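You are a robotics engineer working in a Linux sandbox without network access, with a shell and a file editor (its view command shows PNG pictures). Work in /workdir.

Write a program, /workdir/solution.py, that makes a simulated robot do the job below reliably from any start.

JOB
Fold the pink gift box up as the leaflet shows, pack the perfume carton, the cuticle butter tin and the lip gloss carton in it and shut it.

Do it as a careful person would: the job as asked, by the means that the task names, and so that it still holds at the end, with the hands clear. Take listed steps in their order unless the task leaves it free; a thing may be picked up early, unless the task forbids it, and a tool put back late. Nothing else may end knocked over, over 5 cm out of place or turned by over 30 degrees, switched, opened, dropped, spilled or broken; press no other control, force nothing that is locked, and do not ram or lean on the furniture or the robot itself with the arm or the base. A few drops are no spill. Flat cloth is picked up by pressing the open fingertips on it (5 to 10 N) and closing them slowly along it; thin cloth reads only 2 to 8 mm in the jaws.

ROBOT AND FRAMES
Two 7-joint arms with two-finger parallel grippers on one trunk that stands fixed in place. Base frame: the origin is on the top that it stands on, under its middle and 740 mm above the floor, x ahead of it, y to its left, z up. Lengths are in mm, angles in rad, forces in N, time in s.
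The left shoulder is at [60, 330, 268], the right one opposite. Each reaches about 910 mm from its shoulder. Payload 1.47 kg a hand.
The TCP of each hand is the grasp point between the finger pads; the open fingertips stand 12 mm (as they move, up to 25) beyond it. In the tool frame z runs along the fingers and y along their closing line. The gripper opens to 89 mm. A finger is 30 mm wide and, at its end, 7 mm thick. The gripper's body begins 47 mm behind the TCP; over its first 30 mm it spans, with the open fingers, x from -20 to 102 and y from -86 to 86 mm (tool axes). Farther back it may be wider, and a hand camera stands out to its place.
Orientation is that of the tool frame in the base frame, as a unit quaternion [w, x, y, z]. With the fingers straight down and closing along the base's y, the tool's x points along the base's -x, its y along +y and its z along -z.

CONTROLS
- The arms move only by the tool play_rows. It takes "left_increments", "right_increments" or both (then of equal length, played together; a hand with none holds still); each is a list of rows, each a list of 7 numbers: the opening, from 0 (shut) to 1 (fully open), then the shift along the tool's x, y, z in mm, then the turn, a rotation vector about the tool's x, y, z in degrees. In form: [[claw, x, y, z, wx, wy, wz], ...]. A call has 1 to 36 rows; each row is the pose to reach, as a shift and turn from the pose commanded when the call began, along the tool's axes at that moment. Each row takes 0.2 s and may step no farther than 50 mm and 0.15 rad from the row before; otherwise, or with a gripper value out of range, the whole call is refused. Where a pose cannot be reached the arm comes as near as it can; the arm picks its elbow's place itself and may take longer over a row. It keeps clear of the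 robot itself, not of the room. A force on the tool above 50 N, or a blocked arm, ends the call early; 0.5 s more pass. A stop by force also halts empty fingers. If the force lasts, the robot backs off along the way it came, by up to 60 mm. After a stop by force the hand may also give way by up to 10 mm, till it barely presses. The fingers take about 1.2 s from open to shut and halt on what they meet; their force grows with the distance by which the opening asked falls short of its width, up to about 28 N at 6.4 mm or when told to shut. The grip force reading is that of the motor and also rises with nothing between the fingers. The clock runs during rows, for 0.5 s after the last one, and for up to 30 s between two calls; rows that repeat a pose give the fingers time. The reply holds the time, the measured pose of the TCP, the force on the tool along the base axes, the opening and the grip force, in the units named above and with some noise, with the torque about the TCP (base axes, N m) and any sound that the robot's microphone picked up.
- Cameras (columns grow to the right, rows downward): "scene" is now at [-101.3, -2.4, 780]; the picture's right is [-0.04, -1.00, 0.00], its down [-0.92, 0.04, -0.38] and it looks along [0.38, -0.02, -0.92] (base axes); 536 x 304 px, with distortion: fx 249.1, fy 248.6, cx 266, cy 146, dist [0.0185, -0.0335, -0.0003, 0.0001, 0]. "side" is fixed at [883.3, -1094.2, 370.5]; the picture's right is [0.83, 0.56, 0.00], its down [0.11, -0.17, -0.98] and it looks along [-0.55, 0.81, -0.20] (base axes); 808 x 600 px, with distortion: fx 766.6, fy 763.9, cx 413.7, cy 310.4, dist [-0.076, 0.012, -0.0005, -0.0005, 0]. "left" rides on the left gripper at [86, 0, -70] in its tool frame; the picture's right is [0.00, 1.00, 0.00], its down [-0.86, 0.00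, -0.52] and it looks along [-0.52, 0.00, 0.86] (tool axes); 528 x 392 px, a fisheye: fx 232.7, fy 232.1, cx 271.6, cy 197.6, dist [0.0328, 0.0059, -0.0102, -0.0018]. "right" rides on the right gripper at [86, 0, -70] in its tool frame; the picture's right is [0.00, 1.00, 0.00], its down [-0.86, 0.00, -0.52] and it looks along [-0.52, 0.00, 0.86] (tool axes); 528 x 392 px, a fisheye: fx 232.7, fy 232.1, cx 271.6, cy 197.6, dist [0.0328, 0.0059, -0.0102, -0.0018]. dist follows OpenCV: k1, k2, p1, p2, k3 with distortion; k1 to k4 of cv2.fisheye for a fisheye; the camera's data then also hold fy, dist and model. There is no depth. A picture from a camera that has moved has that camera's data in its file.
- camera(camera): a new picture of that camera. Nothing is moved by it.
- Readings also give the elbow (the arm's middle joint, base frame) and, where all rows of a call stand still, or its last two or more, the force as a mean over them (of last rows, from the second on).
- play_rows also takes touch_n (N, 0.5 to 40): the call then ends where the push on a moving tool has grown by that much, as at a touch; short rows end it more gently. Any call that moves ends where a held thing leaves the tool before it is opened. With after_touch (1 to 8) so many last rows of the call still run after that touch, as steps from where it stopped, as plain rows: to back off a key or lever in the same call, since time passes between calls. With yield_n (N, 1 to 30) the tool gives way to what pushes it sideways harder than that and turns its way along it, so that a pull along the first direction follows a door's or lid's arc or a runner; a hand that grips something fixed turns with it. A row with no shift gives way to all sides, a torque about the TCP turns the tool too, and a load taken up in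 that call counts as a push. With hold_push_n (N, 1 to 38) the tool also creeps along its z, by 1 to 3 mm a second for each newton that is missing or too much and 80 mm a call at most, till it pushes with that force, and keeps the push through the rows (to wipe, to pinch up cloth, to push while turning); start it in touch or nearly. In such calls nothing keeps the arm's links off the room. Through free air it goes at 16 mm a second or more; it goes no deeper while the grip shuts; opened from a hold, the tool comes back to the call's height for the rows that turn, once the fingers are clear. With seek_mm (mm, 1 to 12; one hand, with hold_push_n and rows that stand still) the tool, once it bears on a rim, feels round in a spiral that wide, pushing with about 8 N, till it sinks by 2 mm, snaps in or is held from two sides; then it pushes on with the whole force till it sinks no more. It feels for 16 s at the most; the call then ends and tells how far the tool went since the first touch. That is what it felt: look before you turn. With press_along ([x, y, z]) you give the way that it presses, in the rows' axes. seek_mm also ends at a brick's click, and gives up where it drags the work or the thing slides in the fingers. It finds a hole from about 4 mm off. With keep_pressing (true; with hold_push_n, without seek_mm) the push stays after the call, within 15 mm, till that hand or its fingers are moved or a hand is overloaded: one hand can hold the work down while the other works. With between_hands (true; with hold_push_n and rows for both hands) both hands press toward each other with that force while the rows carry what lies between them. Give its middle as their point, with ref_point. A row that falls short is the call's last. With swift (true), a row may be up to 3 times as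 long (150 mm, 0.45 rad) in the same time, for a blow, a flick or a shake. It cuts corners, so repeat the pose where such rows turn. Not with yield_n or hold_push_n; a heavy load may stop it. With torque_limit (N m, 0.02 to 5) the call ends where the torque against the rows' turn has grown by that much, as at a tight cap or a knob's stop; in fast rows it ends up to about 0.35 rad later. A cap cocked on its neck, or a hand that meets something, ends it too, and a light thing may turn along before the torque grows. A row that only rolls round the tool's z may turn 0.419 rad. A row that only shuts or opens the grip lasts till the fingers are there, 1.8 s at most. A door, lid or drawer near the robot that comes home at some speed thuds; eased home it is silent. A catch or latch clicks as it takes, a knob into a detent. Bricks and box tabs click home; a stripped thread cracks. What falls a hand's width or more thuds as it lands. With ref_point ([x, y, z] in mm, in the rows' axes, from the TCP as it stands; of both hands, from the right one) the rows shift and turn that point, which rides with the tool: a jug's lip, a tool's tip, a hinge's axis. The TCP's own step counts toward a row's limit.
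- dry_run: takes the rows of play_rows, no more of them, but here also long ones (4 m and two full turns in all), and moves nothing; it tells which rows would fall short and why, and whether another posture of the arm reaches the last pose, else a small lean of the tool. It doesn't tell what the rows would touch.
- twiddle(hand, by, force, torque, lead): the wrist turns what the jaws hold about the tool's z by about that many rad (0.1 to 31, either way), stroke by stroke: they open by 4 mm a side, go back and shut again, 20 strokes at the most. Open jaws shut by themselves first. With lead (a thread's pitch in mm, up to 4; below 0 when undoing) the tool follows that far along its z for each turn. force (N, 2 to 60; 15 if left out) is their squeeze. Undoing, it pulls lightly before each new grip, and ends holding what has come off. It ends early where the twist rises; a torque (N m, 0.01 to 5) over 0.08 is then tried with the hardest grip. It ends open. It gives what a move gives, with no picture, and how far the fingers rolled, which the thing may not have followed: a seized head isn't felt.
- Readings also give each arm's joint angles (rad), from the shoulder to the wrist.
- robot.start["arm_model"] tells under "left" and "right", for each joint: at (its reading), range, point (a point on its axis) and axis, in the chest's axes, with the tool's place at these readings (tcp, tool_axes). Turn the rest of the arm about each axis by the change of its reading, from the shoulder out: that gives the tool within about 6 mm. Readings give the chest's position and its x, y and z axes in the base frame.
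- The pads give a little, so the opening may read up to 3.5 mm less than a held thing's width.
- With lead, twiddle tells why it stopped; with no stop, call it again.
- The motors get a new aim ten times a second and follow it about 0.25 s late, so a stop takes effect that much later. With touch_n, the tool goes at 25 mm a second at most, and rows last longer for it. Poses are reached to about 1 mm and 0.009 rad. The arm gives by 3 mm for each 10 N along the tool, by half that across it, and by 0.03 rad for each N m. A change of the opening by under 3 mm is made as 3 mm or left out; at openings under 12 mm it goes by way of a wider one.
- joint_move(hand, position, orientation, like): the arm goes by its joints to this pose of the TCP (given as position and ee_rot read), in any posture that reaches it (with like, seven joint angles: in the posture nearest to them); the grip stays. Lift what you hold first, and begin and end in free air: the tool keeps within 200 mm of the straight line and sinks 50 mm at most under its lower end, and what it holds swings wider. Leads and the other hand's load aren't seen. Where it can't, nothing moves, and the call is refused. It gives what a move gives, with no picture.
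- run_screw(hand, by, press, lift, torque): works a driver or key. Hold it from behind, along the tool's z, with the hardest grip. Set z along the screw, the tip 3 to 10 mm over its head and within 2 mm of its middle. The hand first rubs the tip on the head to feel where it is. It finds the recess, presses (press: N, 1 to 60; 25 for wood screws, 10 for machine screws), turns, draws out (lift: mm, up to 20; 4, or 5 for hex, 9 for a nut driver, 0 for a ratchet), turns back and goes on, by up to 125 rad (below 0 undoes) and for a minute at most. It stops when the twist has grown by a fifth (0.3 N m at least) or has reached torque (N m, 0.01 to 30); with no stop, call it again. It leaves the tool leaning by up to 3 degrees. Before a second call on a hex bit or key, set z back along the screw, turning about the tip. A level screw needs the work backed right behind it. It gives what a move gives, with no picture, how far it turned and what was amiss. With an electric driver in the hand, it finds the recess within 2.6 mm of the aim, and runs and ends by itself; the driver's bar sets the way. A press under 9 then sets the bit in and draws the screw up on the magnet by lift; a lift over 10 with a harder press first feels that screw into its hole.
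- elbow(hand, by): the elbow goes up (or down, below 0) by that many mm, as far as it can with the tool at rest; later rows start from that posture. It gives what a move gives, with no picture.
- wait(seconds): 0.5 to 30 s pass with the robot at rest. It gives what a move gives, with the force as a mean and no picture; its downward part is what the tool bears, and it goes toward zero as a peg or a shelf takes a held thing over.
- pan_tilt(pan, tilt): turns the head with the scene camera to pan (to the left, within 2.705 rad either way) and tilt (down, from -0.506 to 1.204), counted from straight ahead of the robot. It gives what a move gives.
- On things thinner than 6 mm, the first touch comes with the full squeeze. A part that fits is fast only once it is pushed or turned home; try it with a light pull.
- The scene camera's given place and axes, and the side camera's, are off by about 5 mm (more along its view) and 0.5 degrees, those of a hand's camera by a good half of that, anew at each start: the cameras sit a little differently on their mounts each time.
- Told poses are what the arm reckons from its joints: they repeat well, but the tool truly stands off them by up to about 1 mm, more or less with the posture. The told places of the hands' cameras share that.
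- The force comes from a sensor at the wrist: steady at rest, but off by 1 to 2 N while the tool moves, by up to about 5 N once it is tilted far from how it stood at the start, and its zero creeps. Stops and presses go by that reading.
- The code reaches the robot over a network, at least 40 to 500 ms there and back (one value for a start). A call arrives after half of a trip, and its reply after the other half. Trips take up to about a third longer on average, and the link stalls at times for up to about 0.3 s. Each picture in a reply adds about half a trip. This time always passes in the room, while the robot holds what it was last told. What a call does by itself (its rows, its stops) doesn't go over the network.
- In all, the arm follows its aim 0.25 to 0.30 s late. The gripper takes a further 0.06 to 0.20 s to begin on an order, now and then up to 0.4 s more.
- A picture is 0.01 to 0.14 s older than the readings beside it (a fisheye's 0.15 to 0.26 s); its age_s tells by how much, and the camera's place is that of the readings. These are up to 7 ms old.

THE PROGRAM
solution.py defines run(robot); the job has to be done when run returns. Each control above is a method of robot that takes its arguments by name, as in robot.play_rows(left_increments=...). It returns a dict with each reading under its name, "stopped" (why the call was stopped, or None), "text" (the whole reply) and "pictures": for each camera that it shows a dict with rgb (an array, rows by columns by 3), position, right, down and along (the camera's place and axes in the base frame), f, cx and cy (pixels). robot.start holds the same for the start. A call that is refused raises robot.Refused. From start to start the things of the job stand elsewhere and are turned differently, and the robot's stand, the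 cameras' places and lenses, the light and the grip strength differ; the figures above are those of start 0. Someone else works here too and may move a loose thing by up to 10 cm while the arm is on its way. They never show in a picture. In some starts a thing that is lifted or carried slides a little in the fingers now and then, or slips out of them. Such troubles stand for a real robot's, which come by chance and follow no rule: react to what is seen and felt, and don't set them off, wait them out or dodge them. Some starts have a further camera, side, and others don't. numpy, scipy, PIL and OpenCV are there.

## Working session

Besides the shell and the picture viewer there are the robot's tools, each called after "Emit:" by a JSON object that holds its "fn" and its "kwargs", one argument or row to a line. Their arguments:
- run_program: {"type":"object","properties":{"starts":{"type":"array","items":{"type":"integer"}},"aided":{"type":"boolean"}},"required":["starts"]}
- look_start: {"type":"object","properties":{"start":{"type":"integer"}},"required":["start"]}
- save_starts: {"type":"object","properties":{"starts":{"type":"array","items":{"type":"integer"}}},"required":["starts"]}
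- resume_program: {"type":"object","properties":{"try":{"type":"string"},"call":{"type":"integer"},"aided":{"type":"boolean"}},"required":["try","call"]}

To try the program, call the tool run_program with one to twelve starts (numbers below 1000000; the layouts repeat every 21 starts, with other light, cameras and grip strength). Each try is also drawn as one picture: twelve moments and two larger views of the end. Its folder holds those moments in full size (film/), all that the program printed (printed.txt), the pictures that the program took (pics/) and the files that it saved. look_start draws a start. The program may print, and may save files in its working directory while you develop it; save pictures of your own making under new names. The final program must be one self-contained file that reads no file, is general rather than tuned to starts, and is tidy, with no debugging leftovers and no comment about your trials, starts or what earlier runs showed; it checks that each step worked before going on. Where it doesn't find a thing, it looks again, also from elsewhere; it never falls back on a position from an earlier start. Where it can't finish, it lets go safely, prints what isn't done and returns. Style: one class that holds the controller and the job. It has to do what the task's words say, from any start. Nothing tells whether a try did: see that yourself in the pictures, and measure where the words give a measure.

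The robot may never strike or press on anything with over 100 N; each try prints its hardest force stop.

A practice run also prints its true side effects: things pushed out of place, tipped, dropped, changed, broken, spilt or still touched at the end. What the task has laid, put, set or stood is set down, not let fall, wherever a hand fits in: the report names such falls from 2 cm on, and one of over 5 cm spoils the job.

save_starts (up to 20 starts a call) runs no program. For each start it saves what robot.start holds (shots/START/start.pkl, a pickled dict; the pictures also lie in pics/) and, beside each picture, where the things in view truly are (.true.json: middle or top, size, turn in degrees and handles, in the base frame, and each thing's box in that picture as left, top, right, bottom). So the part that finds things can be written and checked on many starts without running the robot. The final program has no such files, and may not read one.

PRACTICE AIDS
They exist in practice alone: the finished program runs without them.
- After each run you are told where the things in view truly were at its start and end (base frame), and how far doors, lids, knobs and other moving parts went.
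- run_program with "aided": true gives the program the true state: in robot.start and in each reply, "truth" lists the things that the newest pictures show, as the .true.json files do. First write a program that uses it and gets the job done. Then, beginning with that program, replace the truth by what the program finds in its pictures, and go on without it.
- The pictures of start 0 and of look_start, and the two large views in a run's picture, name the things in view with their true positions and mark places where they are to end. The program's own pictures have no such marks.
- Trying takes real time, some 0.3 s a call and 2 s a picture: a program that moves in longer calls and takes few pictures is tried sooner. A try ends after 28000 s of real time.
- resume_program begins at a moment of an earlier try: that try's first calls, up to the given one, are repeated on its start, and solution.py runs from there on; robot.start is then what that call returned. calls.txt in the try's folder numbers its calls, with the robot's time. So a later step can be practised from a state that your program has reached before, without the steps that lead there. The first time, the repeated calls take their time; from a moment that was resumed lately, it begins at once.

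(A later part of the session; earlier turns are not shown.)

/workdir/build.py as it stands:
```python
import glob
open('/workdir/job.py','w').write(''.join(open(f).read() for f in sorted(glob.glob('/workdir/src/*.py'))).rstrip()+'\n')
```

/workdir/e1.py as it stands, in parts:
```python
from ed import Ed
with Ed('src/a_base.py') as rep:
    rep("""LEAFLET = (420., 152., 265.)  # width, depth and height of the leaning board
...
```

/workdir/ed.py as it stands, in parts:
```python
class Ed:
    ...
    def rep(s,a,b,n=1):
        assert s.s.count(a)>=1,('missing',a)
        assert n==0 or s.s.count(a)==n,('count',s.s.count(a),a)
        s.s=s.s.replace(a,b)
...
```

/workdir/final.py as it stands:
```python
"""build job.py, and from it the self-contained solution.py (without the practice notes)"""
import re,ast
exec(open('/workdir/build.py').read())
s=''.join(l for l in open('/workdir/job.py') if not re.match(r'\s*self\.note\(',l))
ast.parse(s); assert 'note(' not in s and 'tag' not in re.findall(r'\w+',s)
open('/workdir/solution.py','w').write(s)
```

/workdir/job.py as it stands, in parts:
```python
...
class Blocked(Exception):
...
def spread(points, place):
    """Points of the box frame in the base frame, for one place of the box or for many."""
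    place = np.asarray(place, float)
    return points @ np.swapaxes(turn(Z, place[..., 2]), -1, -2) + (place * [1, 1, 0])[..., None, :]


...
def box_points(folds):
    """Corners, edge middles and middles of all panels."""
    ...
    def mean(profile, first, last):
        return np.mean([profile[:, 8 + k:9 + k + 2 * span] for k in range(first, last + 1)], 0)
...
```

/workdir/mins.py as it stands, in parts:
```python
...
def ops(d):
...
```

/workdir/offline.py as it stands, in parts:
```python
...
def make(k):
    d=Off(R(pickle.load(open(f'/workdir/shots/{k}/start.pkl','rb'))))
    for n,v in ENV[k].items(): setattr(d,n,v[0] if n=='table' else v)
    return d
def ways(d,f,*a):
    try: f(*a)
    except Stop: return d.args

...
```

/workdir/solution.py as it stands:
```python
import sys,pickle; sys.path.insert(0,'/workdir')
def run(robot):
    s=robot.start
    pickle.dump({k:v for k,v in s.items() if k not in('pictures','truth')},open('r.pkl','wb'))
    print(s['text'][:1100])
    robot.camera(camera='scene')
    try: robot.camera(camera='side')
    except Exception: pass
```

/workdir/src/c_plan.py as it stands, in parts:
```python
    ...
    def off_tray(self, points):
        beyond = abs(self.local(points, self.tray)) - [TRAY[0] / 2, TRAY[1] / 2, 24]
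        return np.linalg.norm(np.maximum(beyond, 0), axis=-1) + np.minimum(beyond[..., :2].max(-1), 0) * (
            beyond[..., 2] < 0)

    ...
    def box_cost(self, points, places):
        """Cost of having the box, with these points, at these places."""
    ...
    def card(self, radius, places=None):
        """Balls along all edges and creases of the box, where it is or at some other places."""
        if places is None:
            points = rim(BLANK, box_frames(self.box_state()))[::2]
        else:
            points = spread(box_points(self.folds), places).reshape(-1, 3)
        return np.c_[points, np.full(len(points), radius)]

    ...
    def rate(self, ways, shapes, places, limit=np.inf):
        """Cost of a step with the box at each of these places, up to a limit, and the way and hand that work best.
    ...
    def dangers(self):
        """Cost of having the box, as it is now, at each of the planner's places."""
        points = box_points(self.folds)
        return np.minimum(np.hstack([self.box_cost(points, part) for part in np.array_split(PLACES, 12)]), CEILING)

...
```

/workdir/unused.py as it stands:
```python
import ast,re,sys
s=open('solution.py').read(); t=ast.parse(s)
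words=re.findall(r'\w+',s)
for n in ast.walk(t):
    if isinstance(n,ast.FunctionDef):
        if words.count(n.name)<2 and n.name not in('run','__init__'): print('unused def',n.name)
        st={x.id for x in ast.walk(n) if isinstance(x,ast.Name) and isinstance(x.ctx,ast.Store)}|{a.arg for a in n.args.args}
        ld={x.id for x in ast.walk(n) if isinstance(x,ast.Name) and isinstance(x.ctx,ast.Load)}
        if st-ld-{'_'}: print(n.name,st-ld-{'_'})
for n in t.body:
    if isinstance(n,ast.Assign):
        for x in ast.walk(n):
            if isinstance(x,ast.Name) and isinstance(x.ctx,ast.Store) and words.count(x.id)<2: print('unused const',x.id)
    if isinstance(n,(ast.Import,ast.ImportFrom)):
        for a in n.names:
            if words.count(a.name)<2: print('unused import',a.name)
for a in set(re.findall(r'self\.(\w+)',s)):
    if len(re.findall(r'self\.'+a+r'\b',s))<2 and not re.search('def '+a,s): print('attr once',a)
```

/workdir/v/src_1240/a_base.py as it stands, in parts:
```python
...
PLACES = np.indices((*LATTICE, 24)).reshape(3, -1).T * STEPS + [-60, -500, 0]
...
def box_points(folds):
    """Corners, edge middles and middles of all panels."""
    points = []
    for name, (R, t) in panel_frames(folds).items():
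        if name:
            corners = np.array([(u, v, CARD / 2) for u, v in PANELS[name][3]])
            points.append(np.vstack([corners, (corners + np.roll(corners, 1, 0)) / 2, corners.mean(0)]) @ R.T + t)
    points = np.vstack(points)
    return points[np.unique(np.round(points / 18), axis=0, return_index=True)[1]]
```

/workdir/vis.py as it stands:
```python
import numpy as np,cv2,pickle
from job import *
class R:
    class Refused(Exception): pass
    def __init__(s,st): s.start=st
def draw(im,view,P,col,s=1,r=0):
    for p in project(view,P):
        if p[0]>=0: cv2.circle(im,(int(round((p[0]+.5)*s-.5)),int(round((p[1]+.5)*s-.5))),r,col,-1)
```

```bash
cd /workdir; export OMP_NUM_THREADS=1; cat offline.py | head -50; cat > t26.py <<'E'
from why import *
import re
d=make(6); print(d.tray,d.table,d.leaflet)
d.tray=np.array([445.6,52.8,52.7])
for pl,f in (((226,-145,136),{}),((221,-150,138),{'front':82}),((260,-80,105),{'front':82}),((240,-115,120),{'front':82})):
    d.folds.update(f); pl=np.array(pl,float)
    pts=box_points(d.folds); w=spread(pts,pl)
    d.place=pl
    dense=d.card(0)[:,:3]
    print(pl,'sparse',d.off_tray(w).min().round(),'dense',d.off_tray(dense).min().round(),'cost',d.box_cost(pts,pl[None]).round(1))
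E
python t26.py; grep "look \|carry\|STEP" runs/086_start69/full.txt | tail -n +17 | cut -c1-90 | head -70
```

```text
import pickle,numpy as np
from job import *
from vis import R
ENV=pickle.load(open('/workdir/v/env.pkl','rb'))
class Stop(Exception): pass
class Off(Packer):
    def note(s,*a): pass
    def prepare(s,ways,shapes=(),**o): s.args=(ways,shapes,o); raise Stop
def make(k):
    d=Off(R(pickle.load(open(f'/workdir/shots/{k}/start.pkl','rb'))))
    for n,v in ENV[k].items(): setattr(d,n,v[0] if n=='table' else v)
    return d
def ways(d,f,*a):
    try: f(*a)
    except Stop: return d.args

def from_run(run,n,state=None):
    """Packer at call n of a run, with the state saved at or before it"""
    import glob
    k=int(run.split('start')[1].split('_')[0].strip('/'))%21
    d=Off(R(pickle.load(open(f'/workdir/shots/{min(k,19)}/start.pkl','rb'))))
    f=state or [x for x in sorted(glob.glob(run+'/at*.pkl')) if int(x[-8:-4])<=n][-1]
    for a,v in pickle.load(open(f,'rb')).items(): setattr(d,a,v[0] if a=='table' and isinstance(v,tuple) else v)
    L=[x for x in pickle.load(open(run+'/log.pkl','rb'))[:n] if 'left_position' in x]
    d.reading=L[-1]; d.goal={h:d.measured(h) for h in HANDS}
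    return d
[434.  50. 232.] [-56.52192349   8.32231787  44.84556493] [-89.46232497  29.02553033  44.3577561 ]
[ 226. -145.  136.] sparse 54.0 dense 52.0 cost [0.]
[ 221. -150.  138.] sparse 120.0 dense 120.0 cost [0.1]
[260. -80. 105.] sparse 39.0 dense 25.0 cost [0.]
[ 240. -115.  120.] sparse 76.0 dense 72.0 cost [0.]
#167 [532/43] carry 1.8 [ 160. -120.  240.]
#190 [645/49] look 3 0.81 [ 159. -137. -121.] err u-1.0 v-0.7 y+0.0 back=81-0 lid=1+0 tuck
#190 [645/49] STEP turn a front ear in
#190 [647/52] carry 2.4 [ 260. -100.  330.]
#206 [696/53] look 1 0.82 [ 262. -101.  -30.] err u-0.4 v-1.7 y-0.3 tuck=26+4
#229 [778/56] look 3 0.85 [ 260. -102.  -30.] err u+0.2 v-0.2 y-0.6 front=82+0 tuck=26+4 f
#229 [778/56] STEP turn a back ear in
#253 [864/62] look 3 0.86 [ 260. -101.  -31.] err u-1.2 v+0.1 y+0.4 back=72-1 be+=78+2 w+=
#253 [864/62] STEP turn a front ear in
#253 [868/65] carry 1.4 [240.  40. 450.]
#270 [921/66] look 1 0.91 [240.  41.  90.] err u+0.9 v+0.1 y-0.5 fe+=83+3 w+=0+3
#296 [1031/70] look 3 0.89 [239.  42.  90.] err u+0.4 v+0.2 y-0.8 front=82+0 fe+=83+3 fe-=
#296 [1031/70] STEP turn a back ear in
#296 [1035/73] carry 0.0 [240.  20. 465.]
#307 [1059/74] look 1 0.91 [240.  20. 105.] err u-0.0 v+0.0 y-0.3 fe+=83+3
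#331 [1145/77] look 2 0.83 [239.  21. 105.] err u+0.2 v-0.3 y-0.6 back=71+0 fe+=83+3 be-=8
#331 [1145/77] STEP bend a side flap
#331 [1147/79] carry 0.2 [240. 100. 450.]
#343 [1179/81] look 1 0.90 [239.  99.  90.] err u+1.1 v-0.4 y-0.3 fe+=83+3
#368 [1286/84] look 3 0.84 [239. 100.  90.] err u+0.7 v-0.3 y-0.7 fe+=83+3 t-=6-4 i-=21+1
#368 [1286/84] STEP roll a side wall in
#368 [1288/86] carry 0.1 [240.  20. 465.]
#382 [1327/88] look 1 0.85 [240.  20. 105.] err u+1.0 v-0.2 y-0.2 fe+=83+3 t-=6-4
#427 [1560/91] look 3 0.85 [241.  18. 105.] err u-0.2 v-1.5 y-0.3 lid=-0+0 fe+=83+2 be+=78
#427 [1560/91] STEP tip the lid back
#449 [1656/93] look 2 0.72 [243.  19. 105.] err u+0.4 v+2.6 y-0.3 lid=-18+0 tuck=20+2 fe+=
#449 [1656/93] STEP bend a side flap
#449 [1659/96] carry 0.2 [240.  20. 435.]
#462 [1695/97] look 1 0.82 [240.  20.  75.] err u-0.6 v-1.1 y-0.4 fe+=83+3
#486 [1781/100] look 3 0.86 [241.  19.  75.] err u+0.7 v-0.9 y-0.6 fe+=83+3 i+=26-6
#486 [1781/100] STEP roll a side wall in
#486 [1784/102] carry 0.5 [260. -40. 450.]
#499 [1828/103] look 1 0.79 [259. -40.  90.] err u-1.9 v+1.5 y-0.5 fe+=83+3 o+=0+3 i+=26-5
#539 [1975/106] look 3 0.83 [260. -42.  90.] err u-0.8 v-0.5 y-0.3 lid=-17-1 t+=95-3 fe-=9
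#542 [1981/107] STEP pack the perfume carton
#557 [2020/108] look 1 0.77 [260. -42.  90.] err u-1.1 v-1.0 y-0.6 t+=95-3 fe-=90-4 be-=90
#561 [2027/109] STEP pack the cuticle butter tin
#578 [2078/110] look 1 0.83 [260. -42.  90.] err u-1.6 v-0.8 y-0.4 t+=95-3 fe-=90-4 be-=90
#579 [2080/111] STEP pack the lip gloss carton
#595 [2130/112] look 1 0.87 [257. -42.  91.] err u-1.1 v-1.3 y-0.4 t+=95-3 fe-=90-4 be-=90
#621 [2188/117] STEP fold the tuck flap
#641 [2259/120] look 2 0.77 [257. -42.  91.] err u+0.5 v+0.1 y-0.5 lid=-18-0 tuck=86+1 t+=
#641 [2259/120] STEP fold a wing of the lid
#641 [2262/122] carry 1.1 [ 260. -100.  330.]
#653 [2308/124] look 1 0.63 [ 259. -100.  -30.] err u-0.1 v+1.3 y-0.1 t+=95-3 fe-=90-4 be-
#676 [2401/126] look 2 0.77 [261. -98. -30.] err u+0.7 v+1.7 y+0.3 lid=-18+1 tuck=86-2 t+=
#676 [2401/126] STEP fold a wing of the lid
#676 [2405/129] carry 0.7 [ 240. -120.  195.]
#689 [2440/131] look 2 0.68 [ 240. -120. -165.] err u-1.3 v+1.0 y+0.3 t+=94-3 fe-=90-4 be-
#708 [2509/133] look 2 0.75 [ 240. -121. -165.] err u-0.4 v-0.7 y-0.3 lid=-18+1 tuck=86-2 
#708 [2509/133] STEP bring the lid down
#708 [2511/135] carry 0.5 [ 260. -100.  135.]
#723 [2555/136] look 1 0.79 [ 260. -100.  135.] err u+0.1 v+3.3 y-0.3 tuck=86-3 t+=94-3 fe
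#759 [2667/141] look 3 0.81 [ 260. -100.  135.] err u+0.6 v-0.4 y+0.2 lid=90-3 tuck=90+0 w
#759 [2667/141] STEP press the lid home
#773 [2708/143] look 2 0.92 [ 260. -100.  135.] err u+0.4 v-1.2 y+0.3 lid=91-2 fe-=90-4 be
```

```bash
cd /workdir; export OMP_NUM_THREADS=1; cp -r src v/src_1430; cat > t27.py <<'E'
from mins import *
import time
for k in (6,9,10,0,2):
    t0=time.time(); d=make(k); out=[]; d.locked=set()
    if k in(2,7): d.leaflet=np.array([350.,-549,270]) if k==7 else np.array([395.,-502,270])
    print(len(box_points(d.folds)), box_points(d.folds).mean(0).round(1))
    for name,res,f,a in ops(d):
        if name in ('F','T','B','f+','b+') or (name in 'LR' and a[0]<0):
            W,S,_=ways(d,f,*a); free=d.dangers()<6; c,ch=d.rate(W,S,PLACES[free],12); j=c.argmin()
            out.append(f'{name}:{c[j]:.1f}/{(c<3).sum()}')
        d.folds.update(res)
    print(k,*out,round(time.time()-t0),flush=True)
E
python build.py; python t27.py
python - <<'E'
from ed import *
with Ed('src/a_base.py') as rep:
    rep('''"""Corners, edge middles and middles of all panels."""''','''"""Points along the edges and in the middles of all panels."""''')
    rep('''            points.append(np.vstack([corners, (corners + np.roll(corners, 1, 0)) / 2, corners.mean(0)]) @ R.T + t)
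''','''            edges = [np.linspace(a, b, int(np.linalg.norm(b - a) // 40) + 1, endpoint=False)
                     for a, b in zip(corners, np.roll(corners, 1, 0))]
            points.append(np.vstack([*edges, corners.mean(0)]) @ R.T + t)
''')
E
python build.py; python t27.py; python t26.py
```

```text
103 [ 0.  54.7  1.5]
6 F:1.2/12 T:0.5/53 B:0.6/15 f+:0.3/107 b+:0.1/43 L:0.3/47 R:0.4/106 10
103 [ 0.  54.7  1.5]
9 F:1.2/45 T:0.3/184 B:0.3/178 f+:0.1/275 b+:0.1/138 L:0.0/235 R:0.2/208 13
103 [ 0.  54.7  1.5]
10 F:0.9/8 T:0.5/24 B:0.0/13 f+:0.5/57 b+:0.3/47 L:0.7/22 R:0.1/60 9
103 [ 0.  54.7  1.5]
0 F:0.4/64 T:0.1/306 B:0.0/222 f+:0.0/257 b+:0.0/271 L:0.0/104 R:0.0/83 11
103 [ 0.  54.7  1.5]
2 F:0.0/1361 T:0.1/2349 B:0.1/251 f+:0.0/1534 b+:0.0/660 L:0.0/1312 R:0.3/103 31
123 [ 0.  55.9  1.5]
6 F:1.2/12 T:0.5/51 B:0.6/14 f+:0.4/94 b+:0.3/39 L:0.3/41 R:0.4/89 11
123 [ 0.  55.9  1.5]
9 F:1.2/45 T:0.3/181 B:0.3/165 f+:0.2/249 b+:0.1/127 L:0.0/223 R:0.2/198 13
123 [ 0.  55.9  1.5]
10 F:0.9/8 T:0.5/24 B:0.0/13 f+:0.5/48 b+:0.3/39 L:0.7/20 R:0.1/54 10
123 [ 0.  55.9  1.5]
0 F:0.4/64 T:0.1/303 B:0.0/201 f+:0.0/257 b+:0.0/265 L:0.0/105 R:0.0/83 13
123 [ 0.  55.9  1.5]
2 F:0.0/1357 T:0.1/2329 B:0.1/246 f+:0.0/1534 b+:0.0/658 L:0.0/1308 R:0.3/102 33
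[434.  50. 232.] [-56.52192349   8.32231787  44.84556493] [-89.46232497  29.02553033  44.3577561 ]
[ 226. -145.  136.] sparse 52.0 dense 52.0 cost [0.]
[ 221. -150.  138.] sparse 120.0 dense 120.0 cost [0.1]
[260. -80. 105.] sparse 25.0 dense 25.0 cost [0.]
[ 240. -115.  120.] sparse 72.0 dense 72.0 cost [0.]
```

```bash
cd /workdir; export OMP_NUM_THREADS=1; python final.py; python unused.py; cp solution.py v/solution_093.py; wc solution.py; python -c "import solution"
```

```text
search {'total'}
mounted {'self'}
scan_creases {'self'}
unused import numpy
  1962  14138 112810 solution.py
```

Emit:
{"fn": "run_program", "kwargs": {
  "starts": [421,423,424,425,426,427,430,432,436,437,438,440]
}}

```text
start 421: the program ran to its end; ended at 1757 s after 756 calls; force stops 0; side effects: none; picture: runs/093_start421/film.png
truly, at the start (base frame, mm): pink gift box middle [188.0, -153.0, 2.0], turned 104.0 degrees; perfume carton middle [236.0, 231.0, 13.0], turned -160.0 degrees; pink gift box inside top [184.0, -154.0, 3.0], turned 104.0 degrees; cuticle butter tin middle [208.0, 306.0, 13.0], turned -160.0 degrees; lip gloss carton middle [261.0, 166.0, 13.0], turned -160.0 degrees; present tray middle [233.0, 241.0, 5.0], turned -160.0 degrees; pink gift box front wall middle [270.0, -132.0, 2.0], turned to 0.0 degrees (shut 90.0, open 0.0); pink gift box right front ear middle [241.0, -22.0, 2.0], turned to -0.0 degrees (shut 90.0, open 0.0); pink gift box left front ear middle [297.0, -242.0, 2.0], turned to -0.0 degrees (shut 90.0, open 0.0); pink gift box right outer wall middle [157.0, -31.0, 2.0], turned to -0.0 degrees (shut 90.0, open 0.0); pink gift box right wall top middle [148.0, 2.0, 2.0], turned to 0.0 degrees (shut 90.0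, open 0.0); pink gift box left outer wall middle [218.0, -274.0, 2.0], turned to -0.0 degrees (shut 90.0, open 0.0); pink gift box right inner wall middle [140.0, 36.0, 2.0], turned to 0.0 degrees (shut 90.0, open 0.0); pink gift box left wall top middle [227.0, -308.0, 2.0], turned to 0.0 degrees (shut 90.0, open 0.0); pink gift box back wall middle [105.0, -174.0, 2.0], turned to -0.0 degrees (shut 90.0, open 0.0); pink gift box left inner wall middle [235.0, -341.0, 2.0], turned to 0.0 degrees (shut 90.0, open 0.0)
truly, at the end (base frame, mm): pink gift box middle [300.0, -485.0, 2.0], turned 76.0 degrees; perfume carton middle [276.0, -533.0, 12.0], turned 165.0 degrees; pink gift box inside top [296.0, -484.0, 3.0], turned 76.0 degrees; cuticle butter tin middle [276.0, -474.0, 12.0], turned -160.0 degrees; lip gloss carton middle [310.0, -430.0, 12.0], turned 165.0 degrees; pink gift box right wall top middle [322.0, -398.0, 64.0], turned to 94.2 degrees (shut 90.0, open 0.0); pink gift box right outer wall middle [323.0, -395.0, 33.0], turned to 89.6 degrees (shut 90.0, open 0.0); pink gift box right lid wing middle [319.0, -405.0, 39.0], turned to 89.0 degrees (shut 90.0, open 0.0); pink gift box right back ear middle [293.0, -391.0, 31.0], turned to 89.5 degrees (shut 90.0, open 0.0); pink gift box right inner wall middle [321.0, -402.0, 33.0], turned to 85.1 degrees (shut 90.0, open 0.0); pink gift box right front ear middle [352.0, -405.0, 32.0], turned to 89.5 degrees (shut 90.0, open 0.0); pink gift box left back ear middle [250.0, -566.0, 31.0], turned to 89.5 degrees (shut 90.0, open 0.0); pink gift box left wall top middle [278.0, -573.0, 64.0], turned to 92.4 degrees (shut 90.0, open 0.0); pink gift box back wall middle [248.0, -473.0, 33.0], turned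 to 91.2 degrees (shut 90.0, open 0.0); pink gift box left outer wall middle [278.0, -576.0, 33.0], turned to 89.6 degrees (shut 90.0, open 0.0); pink gift box left inner wall middle [279.0, -569.0, 33.0], turned to 87.0 degrees (shut 90.0, open 0.0)
truly, parts that move: pink gift box front wall turns from 90 (shut) to 0 (open) degrees: 0 at the start, 0 to 140.7 on the way, 89.2 at the end; pink gift box right front ear turns from 90 (shut) to 0 (open) degrees: -0 at the start, -12 to 138.2 on the way, 89.5 at the end; pink gift box left front ear turns from 90 (shut) to 0 (open) degrees: -0 at the start, -12 to 141.2 on the way, 89.5 at the end; pink gift box right outer wall turns from 90 (shut) to 0 (open) degrees: -0 at the start, -0 to 90.4 on the way, 89.6 at the end; pink gift box right wall top turns from 90 (shut) to 0 (open) degrees: 0 at the start, 0 to 95.9 on the way, 94.2 at the end; pink gift box left outer wall turns from 90 (shut) to 0 (open) degrees: -0 at the start, -0 to 90.4 on the way, 89.6 at the end; pink gift box right inner wall turns from 90 (shut) to 0 (open) degrees: 0 at the start, 0 to 108.9 on the way, 85.1 at the end; pink gift box left wall top turns from 90 (shut) to 0 (open) degrees: 0 at the start, -1.1 to 97.8 on the way, 92.4 at the end
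The box is folded, packed and shut.

start 423: the program ran to its end; ended at 2073 s after 853 calls; force stops 0; side effects: none; picture: runs/093_start423/film.png
truly, at the start (base frame, mm): pink gift box middle [98.0, -140.0, 2.0], turned -87.0 degrees; perfume carton middle [205.0, -554.0, 13.0], turned 116.0 degrees; pink gift box inside top [102.0, -140.0, 3.0], turned -87.0 degrees; cuticle butter tin middle [277.0, -519.0, 13.0], turned 116.0 degrees; lip gloss carton middle [142.0, -585.0, 13.0], turned 116.0 degrees; gift box leaflet middle [482.0, -169.0, 133.0], turned -89.0 degrees; present tray middle [214.0, -550.0, 5.0], turned 116.0 degrees; pink gift box tuck flap middle [347.0, -126.0, 2.0], turned to -0.0 degrees (shut 90.0, open 0.0); pink gift box left lid wing middle [262.0, -26.0, 2.0], turned to 0.0 degrees (shut 90.0, open 0.0); pink gift box lid middle [267.0, -131.0, 2.0], turned to -0.0 degrees (shut 90.0, open 0.0); pink gift box right inner wall middle [109.0, -334.0, 2.0], turned to 0.0 degrees (shut 90.0, open 0.0); pink gift box left back ear middle [176.0, -22.0, 2.0], turned to 0.0 degrees (shut 90.0, open 0.0); pink gift box right lid wing middle [273.0, -236.0, 2.0], turned to 0.0 degrees (shut 90.0, open 0.0); pink gift box right wall top middle [107.0, -300.0, 2.0], turned to 0.0 degrees (shut 90.0, open 0.0); pink gift box back wall middle [184.0, -136.0, 2.0], turned to -0.0 degrees (shut 90.0, open 0.0)
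truly, at the end (base frame, mm): pink gift box middle [301.0, -200.0, 2.0], turned 90.0 degrees; cuticle butter tin middle [280.0, -202.0, 12.0], turned -93.0 degrees; lip gloss carton middle [298.0, -254.0, 12.0], turned -179.0 degrees; pink gift box right wall top middle [301.0, -110.0, 64.0], turned to 93.9 degrees (shut 90.0, open 0.0); pink gift box right lid wing middle [300.0, -118.0, 39.0], turned to 90.0 degrees (shut 90.0, open 0.0); pink gift box right outer wall middle [301.0, -107.0, 33.0], turned to 89.6 degrees (shut 90.0, open 0.0); pink gift box right inner wall middle [301.0, -114.0, 33.0], turned to 85.5 degrees (shut 90.0, open 0.0); pink gift box right front ear middle [332.0, -110.0, 32.0], turned to 89.5 degrees (shut 90.0, open 0.0); pink gift box lid middle [301.0, -200.0, 63.0], turned to 91.0 degrees (shut 90.0, open 0.0); pink gift box back wall middle [248.0, -200.0, 33.0], turned to 91.2 degrees (shut 90.0, open 0.0); pink gift box tuck flap middle [353.0, -200.0, 32.0], turned to 88.6 degrees (shut 90.0, open 0.0); pink gift box front wall middle [356.0, -200.0, 33.0], turned to 89.2 degrees (shut 90.0, open 0.0); gift box leaflet middle [486.0, -169.0, 133.0], turned -89.0 degrees; pink gift box left wall top middle [301.0, -290.0, 64.0], turned to 92.1 degrees (shut 90.0, open 0.0); pink gift box left lid wing middle [300.0, -283.0, 39.0], turned to 89.0 degrees (shut 90.0, open 0.0); pink gift box left inner wall middle [301.0, -287.0, 33.0], turned to 87.2 degrees (shut 90.0, open 0.0)
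truly, parts that move: pink gift box tuck flap turns from 90 (shut) to 0 (open) degrees: -0 at the start, -0 to 141 on the way, 88.6 at the end; pink gift box left lid wing turns from 90 (shut) to 0 (open) degrees: 0 at the start, 0 to 149.1 on the way, 89 at the end; pink gift box lid turns from 90 (shut) to 0 (open) degrees: -0 at the start, -35.4 to 91.3 on the way, 91 at the end; pink gift box right inner wall turns from 90 (shut) to 0 (open) degrees: 0 at the start, 0 to 109.1 on the way, 85.5 at the end; pink gift box left back ear turns from 90 (shut) to 0 (open) degrees: 0 at the start, -11.8 to 138.8 on the way, 89.5 at the end; pink gift box right lid wing turns from 90 (shut) to 0 (open) degrees: 0 at the start, -0.9 to 152.4 on the way, 90 at the end; pink gift box right wall top turns from 90 (shut) to 0 (open) degrees: 0 at the start, 0 to 94.7 on the way, 93.9 at the end; pink gift box back wall turns from 90 (shut) to 0 (open) degrees: -0 at the start, -0.1 to 139.6 on the way, 91.2 at the end
The box is folded, packed and shut.

start 424: the program ran to its end; ended at 2195 s after 851 calls; force stops 0; side effects: none; picture: runs/093_start424/film.png
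truly, at the start (base frame, mm): pink gift box middle [102.0, -144.0, 2.0], turned -83.0 degrees; perfume carton middle [203.0, -553.0, 13.0], turned 113.0 degrees; pink gift box inside top [106.0, -143.0, 3.0], turned -83.0 degrees; cuticle butter tin middle [277.0, -521.0, 13.0], turned 113.0 degrees; lip gloss carton middle [139.0, -580.0, 13.0], turned 113.0 degrees; gift box leaflet middle [493.0, -145.0, 133.0], turned -82.0 degrees; present tray middle [212.0, -549.0, 5.0], turned 113.0 degrees; pink gift box tuck flap middle [350.0, -114.0, 2.0], turned to -0.0 degrees (shut 90.0, open 0.0); pink gift box left lid wing middle [258.0, -19.0, 2.0], turned to 0.0 degrees (shut 90.0, open 0.0); pink gift box lid middle [270.0, -124.0, 2.0], turned to -0.0 degrees (shut 90.0, open 0.0); pink gift box right lid wing middle [283.0, -228.0, 2.0], turned to 0.0 degrees (shut 90.0, open 0.0); pink gift box right inner wall middle [125.0, -336.0, 2.0], turned to 0.0 degrees (shut 90.0, open 0.0); pink gift box left back ear middle [172.0, -21.0, 2.0], turned to 0.0 degrees (shut 90.0, open 0.0); pink gift box back wall middle [187.0, -133.0, 2.0], turned to -0.0 degrees (shut 90.0, open 0.0); pink gift box right wall top middle [121.0, -302.0, 2.0], turned to 0.0 degrees (shut 90.0, open 0.0); pink gift box right back ear middle [199.0, -247.0, 2.0], turned to 0.0 degrees (shut 90.0, open 0.0)
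truly, at the end (base frame, mm): pink gift box middle [301.0, -197.0, 2.0], turned 90.0 degrees; pink gift box inside top [297.0, -197.0, 3.0], turned 90.0 degrees; cuticle butter tin middle [277.0, -199.0, 12.0], turned -96.0 degrees; lip gloss carton middle [298.0, -251.0, 12.0], turned -178.0 degrees; pink gift box left wall top middle [302.0, -287.0, 65.0], turned to 90.4 degrees (shut 90.0, open 0.0); pink gift box left front ear middle [332.0, -287.0, 32.0], turned to 89.5 degrees (shut 90.0, open 0.0); pink gift box left lid wing middle [301.0, -279.0, 39.0], turned to 89.0 degrees (shut 90.0, open 0.0); pink gift box left outer wall middle [302.0, -290.0, 33.0], turned to 89.6 degrees (shut 90.0, open 0.0); pink gift box left inner wall middle [302.0, -283.0, 34.0], turned to 89.0 degrees (shut 90.0, open 0.0); pink gift box left back ear middle [272.0, -287.0, 31.0], turned to 89.5 degrees (shut 90.0, open 0.0); pink gift box lid middle [301.0, -197.0, 62.0], turned to 91.0 degrees (shut 90.0, open 0.0); pink gift box front wall middle [355.0, -196.0, 33.0], turned to 89.2 degrees (shut 90.0, open 0.0); pink gift box tuck flap middle [352.0, -196.0, 32.0], turned to 88.6 degrees (shut 90.0, open 0.0); gift box leaflet middle [496.0, -147.0, 133.0], turned -82.0 degrees; pink gift box back wall middle [248.0, -197.0, 33.0], turned to 91.2 degrees (shut 90.0, open 0.0); pink gift box right wall top middle [300.0, -107.0, 65.0], turned to 90.3 degrees (shut 90.0, open 0.0)
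truly, parts that move: pink gift box tuck flap turns from 90 (shut) to 0 (open) degrees: -0 at the start, -0 to 143.8 on the way, 88.6 at the end; pink gift box left lid wing turns from 90 (shut) to 0 (open) degrees: 0 at the start, 0 to 150.6 on the way, 89 at the end; pink gift box lid turns from 90 (shut) to 0 (open) degrees: -0 at the start, -35.1 to 91.3 on the way, 91 at the end; pink gift box right lid wing turns from 90 (shut) to 0 (open) degrees: 0 at the start, 0 to 151.1 on the way, 89.3 at the end; pink gift box right inner wall turns from 90 (shut) to 0 (open) degrees: 0 at the start, 0 to 109 on the way, 89.1 at the end; pink gift box left back ear turns from 90 (shut) to 0 (open) degrees: 0 at the start, -7.5 to 140.7 on the way, 89.5 at the end; pink gift box back wall turns from 90 (shut) to 0 (open) degrees: -0 at the start, -0.1 to 139.8 on the way, 91.2 at the end; pink gift box right wall top turns from 90 (shut) to 0 (open) degrees: 0 at the start, 0 to 97.9 on the way, 90.3 at the end
The box is folded, packed and shut.

start 425: the program ran to its end; ended at 1452 s after 591 calls; force stops 0; side effects: none; picture: runs/093_start425/film.png
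truly, at the start (base frame, mm): pink gift box middle [210.0, -188.0, 2.0], turned 116.0 degrees; perfume carton middle [174.0, 188.0, 13.0], turned -98.0 degrees; pink gift box inside top [207.0, -190.0, 3.0], turned 116.0 degrees; cuticle butter tin middle [95.0, 199.0, 13.0], turned -98.0 degrees; lip gloss carton middle [243.0, 179.0, 13.0], turned -98.0 degrees; pink gift box front wall middle [287.0, -150.0, 2.0], turned to 0.0 degrees (shut 90.0, open 0.0); pink gift box left front ear middle [336.0, -253.0, 2.0], turned to -0.0 degrees (shut 90.0, open 0.0); pink gift box right front ear middle [235.0, -49.0, 2.0], turned to -0.0 degrees (shut 90.0, open 0.0); present tray middle [164.0, 190.0, 5.0], turned -98.0 degrees; pink gift box left outer wall middle [266.0, -300.0, 2.0], turned to -0.0 degrees (shut 90.0, open 0.0); pink gift box right outer wall middle [155.0, -76.0, 2.0], turned to -0.0 degrees (shut 90.0, open 0.0); pink gift box left wall top middle [281.0, -331.0, 2.0], turned to 0.0 degrees (shut 90.0, open 0.0); pink gift box right wall top middle [139.0, -45.0, 2.0], turned to 0.0 degrees (shut 90.0, open 0.0); pink gift box left inner wall middle [296.0, -362.0, 2.0], turned to 0.0 degrees (shut 90.0, open 0.0); pink gift box back wall middle [133.0, -226.0, 2.0], turned to -0.0 degrees (shut 90.0, open 0.0); pink gift box right inner wall middle [124.0, -14.0, 2.0], turned to 0.0 degrees (shut 90.0, open 0.0)
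truly, at the end (base frame, mm): pink gift box middle [211.0, -238.0, 55.0], turned 43.0 degrees; perfume carton middle [156.0, -271.0, 39.0], turned -47.0 degrees; pink gift box inside top [209.0, -237.0, 51.0], turned 43.0 degrees; cuticle butter tin middle [185.0, -242.0, 27.0], turned -141.0 degrees; lip gloss carton middle [243.0, 172.0, 13.0], turned -97.0 degrees; pink gift box front wall middle [196.0, -222.0, 113.0], turned to 89.4 degrees (shut 90.0, open 0.0); pink gift box left front ear middle [128.0, -281.0, 89.0], turned to 89.5 degrees (shut 90.0, open 0.0); pink gift box right front ear middle [260.0, -158.0, 89.0], turned to 89.5 degrees (shut 90.0, open 0.0); pink gift box left inner wall middle [126.0, -274.0, 60.0], turned to 86.7 degrees (shut 90.0, open 0.0); pink gift box left outer wall middle [121.0, -279.0, 60.0], turned to 89.6 degrees (shut 90.0, open 0.0); pink gift box right inner wall middle [253.0, -157.0, 60.0], turned to 85.5 degrees (shut 90.0, open 0.0); pink gift box left wall top middle [102.0, -254.0, 65.0], turned to 92.7 degrees (shut 90.0, open 0.0); pink gift box right outer wall middle [258.0, -152.0, 60.0], turned to 89.6 degrees (shut 90.0, open 0.0); pink gift box right wall top middle [235.0, -131.0, 65.0], turned to 93.8 degrees (shut 90.0, open 0.0); pink gift box left back ear middle [121.0, -274.0, 29.0], turned to 89.5 degrees (shut 90.0, open 0.0); pink gift box right back ear middle [253.0, -151.0, 30.0], turned to 89.5 degrees (shut 90.0, open 0.0)
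truly, parts that move: pink gift box front wall turns from 90 (shut) to 0 (open) degrees: 0 at the start, 0 to 139.6 on the way, 89.4 at the end; pink gift box left front ear turns from 90 (shut) to 0 (open) degrees: -0 at the start, -9.6 to 134.1 on the way, 89.5 at the end; pink gift box right front ear turns from 90 (shut) to 0 (open) degrees: -0 at the start, -9.6 to 137.9 on the way, 89.5 at the end; pink gift box left outer wall turns from 90 (shut) to 0 (open) degrees: -0 at the start, -0 to 90.4 on the way, 89.6 at the end; pink gift box right outer wall turns from 90 (shut) to 0 (open) degrees: -0 at the start, -0 to 90.5 on the way, 89.6 at the end; pink gift box left wall top turns from 90 (shut) to 0 (open) degrees: 0 at the start, -1.1 to 98.1 on the way, 92.7 at the end; pink gift box right wall top turns from 90 (shut) to 0 (open) degrees: 0 at the start, 0 to 98.1 on the way, 93.8 at the end; pink gift box left inner wall turns from 90 (shut) to 0 (open) degrees: 0 at the start, 0 to 108.8 on the way, 86.7 at the end
1383 s: trying again to pack the lip gloss carton: the box is not where it was
Stopped: the box cannot be made out. Not done: pack the presents, shut the box, tidy up.

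start 426: the program ran to its end; ended at 1954 s after 816 calls; force stops 0; side effects: none; picture: runs/093_start426/film.png
truly, at the start (base frame, mm): pink gift box middle [144.0, -140.0, 2.0], turned 71.0 degrees; perfume carton middle [428.0, 42.0, 13.0], turned 142.0 degrees; pink gift box inside top [140.0, -139.0, 3.0], turned 71.0 degrees; cuticle butter tin middle [477.0, 106.0, 13.0], turned 142.0 degrees; lip gloss carton middle [386.0, -13.0, 13.0], turned 142.0 degrees; present tray middle [434.0, 50.0, 5.0], turned 142.0 degrees; pink gift box front wall middle [224.0, -169.0, 2.0], turned to 0.0 degrees (shut 90.0, open 0.0); pink gift box left front ear middle [185.0, -276.0, 2.0], turned to -0.0 degrees (shut 90.0, open 0.0); pink gift box right front ear middle [261.0, -61.0, 2.0], turned to -0.0 degrees (shut 90.0, open 0.0); pink gift box right inner wall middle [208.0, 43.0, 2.0], turned to 0.0 degrees (shut 90.0, open 0.0); pink gift box left outer wall middle [102.0, -258.0, 2.0], turned to -0.0 degrees (shut 90.0, open 0.0); pink gift box right outer wall middle [185.0, -22.0, 2.0], turned to -0.0 degrees (shut 90.0, open 0.0); pink gift box right wall top middle [197.0, 10.0, 2.0], turned to 0.0 degrees (shut 90.0, open 0.0); pink gift box left wall top middle [90.0, -291.0, 2.0], turned to 0.0 degrees (shut 90.0, open 0.0); pink gift box left inner wall middle [79.0, -323.0, 2.0], turned to 0.0 degrees (shut 90.0, open 0.0)
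truly, at the end (base frame, mm): pink gift box middle [199.0, 43.0, 2.0], turned -151.0 degrees; perfume carton middle [253.0, 65.0, 12.0], turned 122.0 degrees; pink gift box inside top [201.0, 39.0, 3.0], turned -151.0 degrees; cuticle butter tin middle [209.0, 22.0, 12.0], turned 118.0 degrees; lip gloss carton middle [156.0, 14.0, 12.0], turned 119.0 degrees; pink gift box right wall top middle [120.0, -1.0, 64.0], turned to 93.9 degrees (shut 90.0, open 0.0); pink gift box lid middle [199.0, 43.0, 62.0], turned to 91.2 degrees (shut 90.0, open 0.0); pink gift box right lid wing middle [127.0, 2.0, 39.0], turned to 89.0 degrees (shut 90.0, open 0.0); present tray middle [443.0, 73.0, 5.0], turned 135.0 degrees; pink gift box right inner wall middle [123.0, 1.0, 33.0], turned to 85.4 degrees (shut 90.0, open 0.0); pink gift box right outer wall middle [117.0, -3.0, 33.0], turned to 89.6 degrees (shut 90.0, open 0.0); pink gift box right back ear middle [134.0, -27.0, 31.0], turned to 89.5 degrees (shut 90.0, open 0.0); pink gift box left wall top middle [277.0, 87.0, 65.0], turned to 89.8 degrees (shut 90.0, open 0.0); pink gift box left back ear middle [292.0, 61.0, 31.0], turned to 89.5 degrees (shut 90.0, open 0.0); pink gift box back wall middle [225.0, -4.0, 33.0], turned to 91.2 degrees (shut 90.0, open 0.0); pink gift box tuck flap middle [173.0, 88.0, 32.0], turned to 88.4 degrees (shut 90.0, open 0.0)
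truly, parts that move: pink gift box front wall turns from 90 (shut) to 0 (open) degrees: 0 at the start, 0 to 143.2 on the way, 89.2 at the end; pink gift box left front ear turns from 90 (shut) to 0 (open) degrees: -0 at the start, -18.6 to 140.8 on the way, 89.5 at the end; pink gift box right front ear turns from 90 (shut) to 0 (open) degrees: -0 at the start, -18.6 to 142.3 on the way, 89.5 at the end; pink gift box right inner wall turns from 90 (shut) to 0 (open) degrees: 0 at the start, -0.1 to 109.4 on the way, 85.4 at the end; pink gift box left outer wall turns from 90 (shut) to 0 (open) degrees: -0 at the start, -0.1 to 90.4 on the way, 89.6 at the end; pink gift box right outer wall turns from 90 (shut) to 0 (open) degrees: -0 at the start, -0 to 90.4 on the way, 89.6 at the end; pink gift box right wall top turns from 90 (shut) to 0 (open) degrees: 0 at the start, 0 to 97.8 on the way, 93.9 at the end; pink gift box left wall top turns from 90 (shut) to 0 (open) degrees: 0 at the start, -1 to 97.4 on the way, 89.8 at the end
The box is folded, packed and shut.

start 427: the program ran to its end; ended at 2325 s after 911 calls; force stops 0; side effects: none; picture: runs/093_start427/film.png
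truly, at the start (base frame, mm): pink gift box middle [42.0, -169.0, 2.0], turned -84.0 degrees; perfume carton middle [57.0, -566.0, 13.0], turned -174.0 degrees; pink gift box inside top [46.0, -169.0, 3.0], turned -84.0 degrees; cuticle butter tin middle [48.0, -487.0, 13.0], turned -174.0 degrees; lip gloss carton middle [65.0, -636.0, 13.0], turned -174.0 degrees; present tray middle [56.0, -556.0, 5.0], turned -174.0 degrees; gift box leaflet middle [442.0, -303.0, 133.0], turned -93.0 degrees; pink gift box tuck flap middle [290.0, -142.0, 2.0], turned to -0.0 degrees (shut 90.0, open 0.0); pink gift box left lid wing middle [199.0, -46.0, 2.0], turned to 0.0 degrees (shut 90.0, open 0.0); pink gift box lid middle [211.0, -151.0, 2.0], turned to -0.0 degrees (shut 90.0, open 0.0); pink gift box right lid wing middle [222.0, -256.0, 2.0], turned to 0.0 degrees (shut 90.0, open 0.0); pink gift box left back ear middle [114.0, -47.0, 2.0], turned to 0.0 degrees (shut 90.0, open 0.0)
truly, at the end (base frame, mm): pink gift box middle [219.0, -98.0, 2.0], turned -164.0 degrees; perfume carton middle [171.0, -121.0, 12.0], turned -76.0 degrees; pink gift box inside top [220.0, -101.0, 3.0], turned -164.0 degrees; cuticle butter tin middle [226.0, -119.0, 12.0], turned -25.0 degrees; lip gloss carton middle [269.0, -87.0, 12.0], turned -72.0 degrees; pink gift box left wall top middle [305.0, -72.0, 64.0], turned to 91.9 degrees (shut 90.0, open 0.0); pink gift box lid middle [219.0, -98.0, 62.0], turned to 91.2 degrees (shut 90.0, open 0.0); pink gift box left lid wing middle [298.0, -76.0, 39.0], turned to 89.1 degrees (shut 90.0, open 0.0); pink gift box left inner wall middle [302.0, -74.0, 33.0], turned to 87.4 degrees (shut 90.0, open 0.0); pink gift box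 left outer wall middle [309.0, -72.0, 33.0], turned to 89.6 degrees (shut 90.0, open 0.0); pink gift box left back ear middle [313.0, -101.0, 31.0], turned to 89.5 degrees (shut 90.0, open 0.0); pink gift box left front ear middle [297.0, -43.0, 32.0], turned to 89.5 degrees (shut 90.0, open 0.0); pink gift box back wall middle [234.0, -149.0, 33.0], turned to 91.2 degrees (shut 90.0, open 0.0); pink gift box tuck flap middle [204.0, -48.0, 32.0], turned to 88.4 degrees (shut 90.0, open 0.0); pink gift box front wall middle [204.0, -45.0, 33.0], turned to 89.2 degrees (shut 90.0, open 0.0); pink gift box right wall top middle [132.0, -123.0, 65.0], turned to 90.0 degrees (shut 90.0, open 0.0)
truly, parts that move: pink gift box tuck flap turns from 90 (shut) to 0 (open) degrees: -0 at the start, -0 to 144.4 on the way, 88.4 at the end; pink gift box left lid wing turns from 90 (shut) to 0 (open) degrees: 0 at the start, 0 to 152.2 on the way, 89.1 at the end; pink gift box lid turns from 90 (shut) to 0 (open) degrees: -0 at the start, -35 to 91.3 on the way, 91.2 at the end; pink gift box right lid wing turns from 90 (shut) to 0 (open) degrees: 0 at the start, 0 to 149.6 on the way, 89 at the end; pink gift box left back ear turns from 90 (shut) to 0 (open) degrees: 0 at the start, -8.1 to 139.3 on the way, 89.5 at the end; pink gift box back wall turns from 90 (shut) to 0 (open) degrees: -0 at the start, -0.1 to 140.1 on the way, 91.2 at the end; pink gift box right back ear turns from 90 (shut) to 0 (open) degrees: 0 at the start, -1 to 137.5 on the way, 89.5 at the end; pink gift box right outer wall turns from 90 (shut) to 0 (open) degrees: -0 at the start, -0 to 90.4 on the way, 89.6 at the end
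278 s: trying again to fold the front wall up: there is no free way for the right hand
534 s: trying again to fold the back wall up: there is no free way for the right hand
658 s: trying again to turn a front ear in: there is no free way for the right hand
The box is folded, packed and shut.

start 430: the program ran to its end; ended at 2063 s after 861 calls; force stops 1, the hardest at 50 N; side effects: none; picture: runs/093_start430/film.png
truly, at the start (base frame, mm): pink gift box middle [117.0, -132.0, 2.0], turned 82.0 degrees; perfume carton middle [372.0, 78.0, 13.0], turned 108.0 degrees; pink gift box inside top [113.0, -131.0, 3.0], turned 82.0 degrees; cuticle butter tin middle [448.0, 103.0, 13.0], turned 108.0 degrees; lip gloss carton middle [305.0, 56.0, 13.0], turned 108.0 degrees; present tray middle [381.0, 81.0, 5.0], turned 108.0 degrees; pink gift box front wall middle [202.0, -144.0, 2.0], turned to 0.0 degrees (shut 90.0, open 0.0); pink gift box left front ear middle [184.0, -256.0, 2.0], turned to -0.0 degrees (shut 90.0, open 0.0); pink gift box right front ear middle [216.0, -31.0, 2.0], turned to -0.0 degrees (shut 90.0, open 0.0); pink gift box right inner wall middle [145.0, 61.0, 2.0], turned to 0.0 degrees (shut 90.0, open 0.0); pink gift box right wall top middle [140.0, 27.0, 2.0], turned to 0.0 degrees (shut 90.0, open 0.0); pink gift box left outer wall middle [99.0, -255.0, 2.0], turned to -0.0 degrees (shut 90.0, open 0.0); pink gift box right outer wall middle [135.0, -8.0, 2.0], turned to -0.0 degrees (shut 90.0, open 0.0); pink gift box left wall top middle [95.0, -290.0, 2.0], turned to 0.0 degrees (shut 90.0, open 0.0); pink gift box left inner wall middle [90.0, -324.0, 2.0], turned to 0.0 degrees (shut 90.0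, open 0.0)
truly, at the end (base frame, mm): pink gift box middle [259.0, -99.0, 2.0], turned 135.0 degrees; perfume carton middle [212.0, -64.0, 12.0], turned 42.0 degrees; pink gift box inside top [256.0, -102.0, 3.0], turned 135.0 degrees; cuticle butter tin middle [242.0, -116.0, 12.0], turned 147.0 degrees; lip gloss carton middle [293.0, -139.0, 12.0], turned 47.0 degrees; pink gift box right wall top middle [195.0, -36.0, 64.0], turned to 94.1 degrees (shut 90.0, open 0.0); pink gift box right lid wing middle [200.0, -42.0, 39.0], turned to 89.0 degrees (shut 90.0, open 0.0); pink gift box right outer wall middle [192.0, -34.0, 33.0], turned to 89.6 degrees (shut 90.0, open 0.0); pink gift box right inner wall middle [197.0, -39.0, 33.0], turned to 85.2 degrees (shut 90.0, open 0.0); pink gift box lid middle [259.0, -100.0, 62.0], turned to 91.3 degrees (shut 90.0, open 0.0); pink gift box back wall middle [221.0, -137.0, 33.0], turned to 91.2 degrees (shut 90.0, open 0.0); pink gift box right front ear middle [216.0, -14.0, 32.0], turned to 89.5 degrees (shut 90.0, open 0.0); present tray middle [385.0, 83.0, 5.0], turned 104.0 degrees; pink gift box tuck flap middle [295.0, -63.0, 32.0], turned to 88.3 degrees (shut 90.0, open 0.0); pink gift box front wall middle [297.0, -61.0, 33.0], turned to 89.2 degrees (shut 90.0, open 0.0); pink gift box left wall top middle [323.0, -163.0, 64.0], turned to 92.2 degrees (shut 90.0, open 0.0)
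truly, parts that move: pink gift box front wall turns from 90 (shut) to 0 (open) degrees: 0 at the start, 0 to 141.6 on the way, 89.2 at the end; pink gift box left front ear turns from 90 (shut) to 0 (open) degrees: -0 at the start, -13.8 to 138.4 on the way, 89.5 at the end; pink gift box right front ear turns from 90 (shut) to 0 (open) degrees: -0 at the start, -13.8 to 136.6 on the way, 89.5 at the end; pink gift box right inner wall turns from 90 (shut) to 0 (open) degrees: 0 at the start, -0.1 to 108.9 on the way, 85.2 at the end; pink gift box right wall top turns from 90 (shut) to 0 (open) degrees: 0 at the start, -2.3 to 94.9 on the way, 94.1 at the end; pink gift box left outer wall turns from 90 (shut) to 0 (open) degrees: -0 at the start, -0 to 90.4 on the way, 89.6 at the end; pink gift box right outer wall turns from 90 (shut) to 0 (open) degrees: -0 at the start, -0 to 90.4 on the way, 89.6 at the end; pink gift box left wall top turns from 90 (shut) to 0 (open) degrees: 0 at the start, -0.9 to 97.4 on the way, 92.2 at the end
378 s: trying again to bend the tuck flap: stopped in row 6 (right hand): the force on the tool passed its limit at 50 N (the readings are from after the stop); the commanded pose is now the measured one
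The box is folded, packed and shut.

start 432: the program ran to its end; ended at 2299 s after 847 calls; force stops 0; side effects: none; picture: runs/093_start432/film.png
truly, at the start (base frame, mm): pink gift box middle [119.0, -155.0, 2.0], turned -71.0 degrees; perfume carton middle [103.0, -551.0, 13.0], turned 28.0 degrees; pink gift box inside top [123.0, -153.0, 3.0], turned -71.0 degrees; cuticle butter tin middle [141.0, -622.0, 13.0], turned 28.0 degrees; lip gloss carton middle [71.0, -489.0, 13.0], turned 28.0 degrees; pink gift box tuck flap middle [355.0, -73.0, 2.0], turned to -0.0 degrees (shut 90.0, open 0.0); gift box leaflet middle [460.0, -269.0, 133.0], turned -108.0 degrees; pink gift box lid middle [279.0, -99.0, 2.0], turned to -0.0 degrees (shut 90.0, open 0.0); present tray middle [108.0, -560.0, 5.0], turned 28.0 degrees; pink gift box left lid wing middle [245.0, 0.0, 2.0], turned to 0.0 degrees (shut 90.0, open 0.0); pink gift box right lid wing middle [314.0, -198.0, 2.0], turned to 0.0 degrees (shut 90.0, open 0.0); pink gift box back wall middle [200.0, -127.0, 2.0], turned to -0.0 degrees (shut 90.0, open 0.0); pink gift box left back ear middle [162.0, -20.0, 2.0], turned to 0.0 degrees (shut 90.0, open 0.0); pink gift box right back ear middle [236.0, -235.0, 2.0], turned to 0.0 degrees (shut 90.0, open 0.0); pink gift box left outer wall middle [78.0, -36.0, 2.0], turned to -0.0 degrees (shut 90.0, open 0.0); pink gift box left wall top middle [67.0, -3.0, 2.0], turned to 0.0 degrees (shut 90.0, open 0.0)
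truly, at the end (base frame, mm): pink gift box middle [301.0, -180.0, 2.0], turned 76.0 degrees; perfume carton middle [308.0, -123.0, 12.0], turned 164.0 degrees; pink gift box inside top [297.0, -179.0, 3.0], turned 76.0 degrees; cuticle butter tin middle [280.0, -176.0, 12.0], turned 14.0 degrees; lip gloss carton middle [285.0, -231.0, 12.0], turned 169.0 degrees; pink gift box right wall top middle [323.0, -92.0, 64.0], turned to 93.3 degrees (shut 90.0, open 0.0); pink gift box right lid wing middle [320.0, -100.0, 39.0], turned to 90.0 degrees (shut 90.0, open 0.0); pink gift box right outer wall middle [324.0, -89.0, 33.0], turned to 89.6 degrees (shut 90.0, open 0.0); pink gift box right inner wall middle [322.0, -96.0, 33.0], turned to 86.0 degrees (shut 90.0, open 0.0); pink gift box lid middle [301.0, -179.0, 62.0], turned to 91.3 degrees (shut 90.0, open 0.0); pink gift box front wall middle [354.0, -193.0, 33.0], turned to 89.2 degrees (shut 90.0, open 0.0); pink gift box tuck flap middle [351.0, -192.0, 32.0], turned to 88.3 degrees (shut 90.0, open 0.0); pink gift box back wall middle [249.0, -166.0, 33.0], turned to 91.2 degrees (shut 90.0, open 0.0); gift box leaflet middle [463.0, -269.0, 133.0], turned -107.0 degrees; pink gift box left wall top middle [278.0, -267.0, 64.0], turned to 91.5 degrees (shut 90.0, open 0.0); pink gift box left lid wing middle [279.0, -259.0, 39.0], turned to 89.0 degrees (shut 90.0, open 0.0)
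truly, parts that move: pink gift box tuck flap turns from 90 (shut) to 0 (open) degrees: -0 at the start, -0 to 145.9 on the way, 88.3 at the end; pink gift box lid turns from 90 (shut) to 0 (open) degrees: -0 at the start, -34.6 to 91.4 on the way, 91.3 at the end; pink gift box left lid wing turns from 90 (shut) to 0 (open) degrees: 0 at the start, 0 to 150.1 on the way, 89 at the end; pink gift box right lid wing turns from 90 (shut) to 0 (open) degrees: 0 at the start, 0 to 151.9 on the way, 90 at the end; pink gift box back wall turns from 90 (shut) to 0 (open) degrees: -0 at the start, -0.1 to 140.5 on the way, 91.2 at the end; pink gift box left back ear turns from 90 (shut) to 0 (open) degrees: 0 at the start, -9.1 to 140 on the way, 89.5 at the end; pink gift box right back ear turns from 90 (shut) to 0 (open) degrees: 0 at the start, -0.9 to 136.4 on the way, 89.5 at the end; pink gift box left outer wall turns from 90 (shut) to 0 (open) degrees: -0 at the start, -0 to 90.4 on the way, 89.6 at the end
The box is folded, packed and shut.

start 436: the program ran to its end; ended at 2280 s after 887 calls; force stops 0; side effects: none; picture: runs/093_start436/film.png
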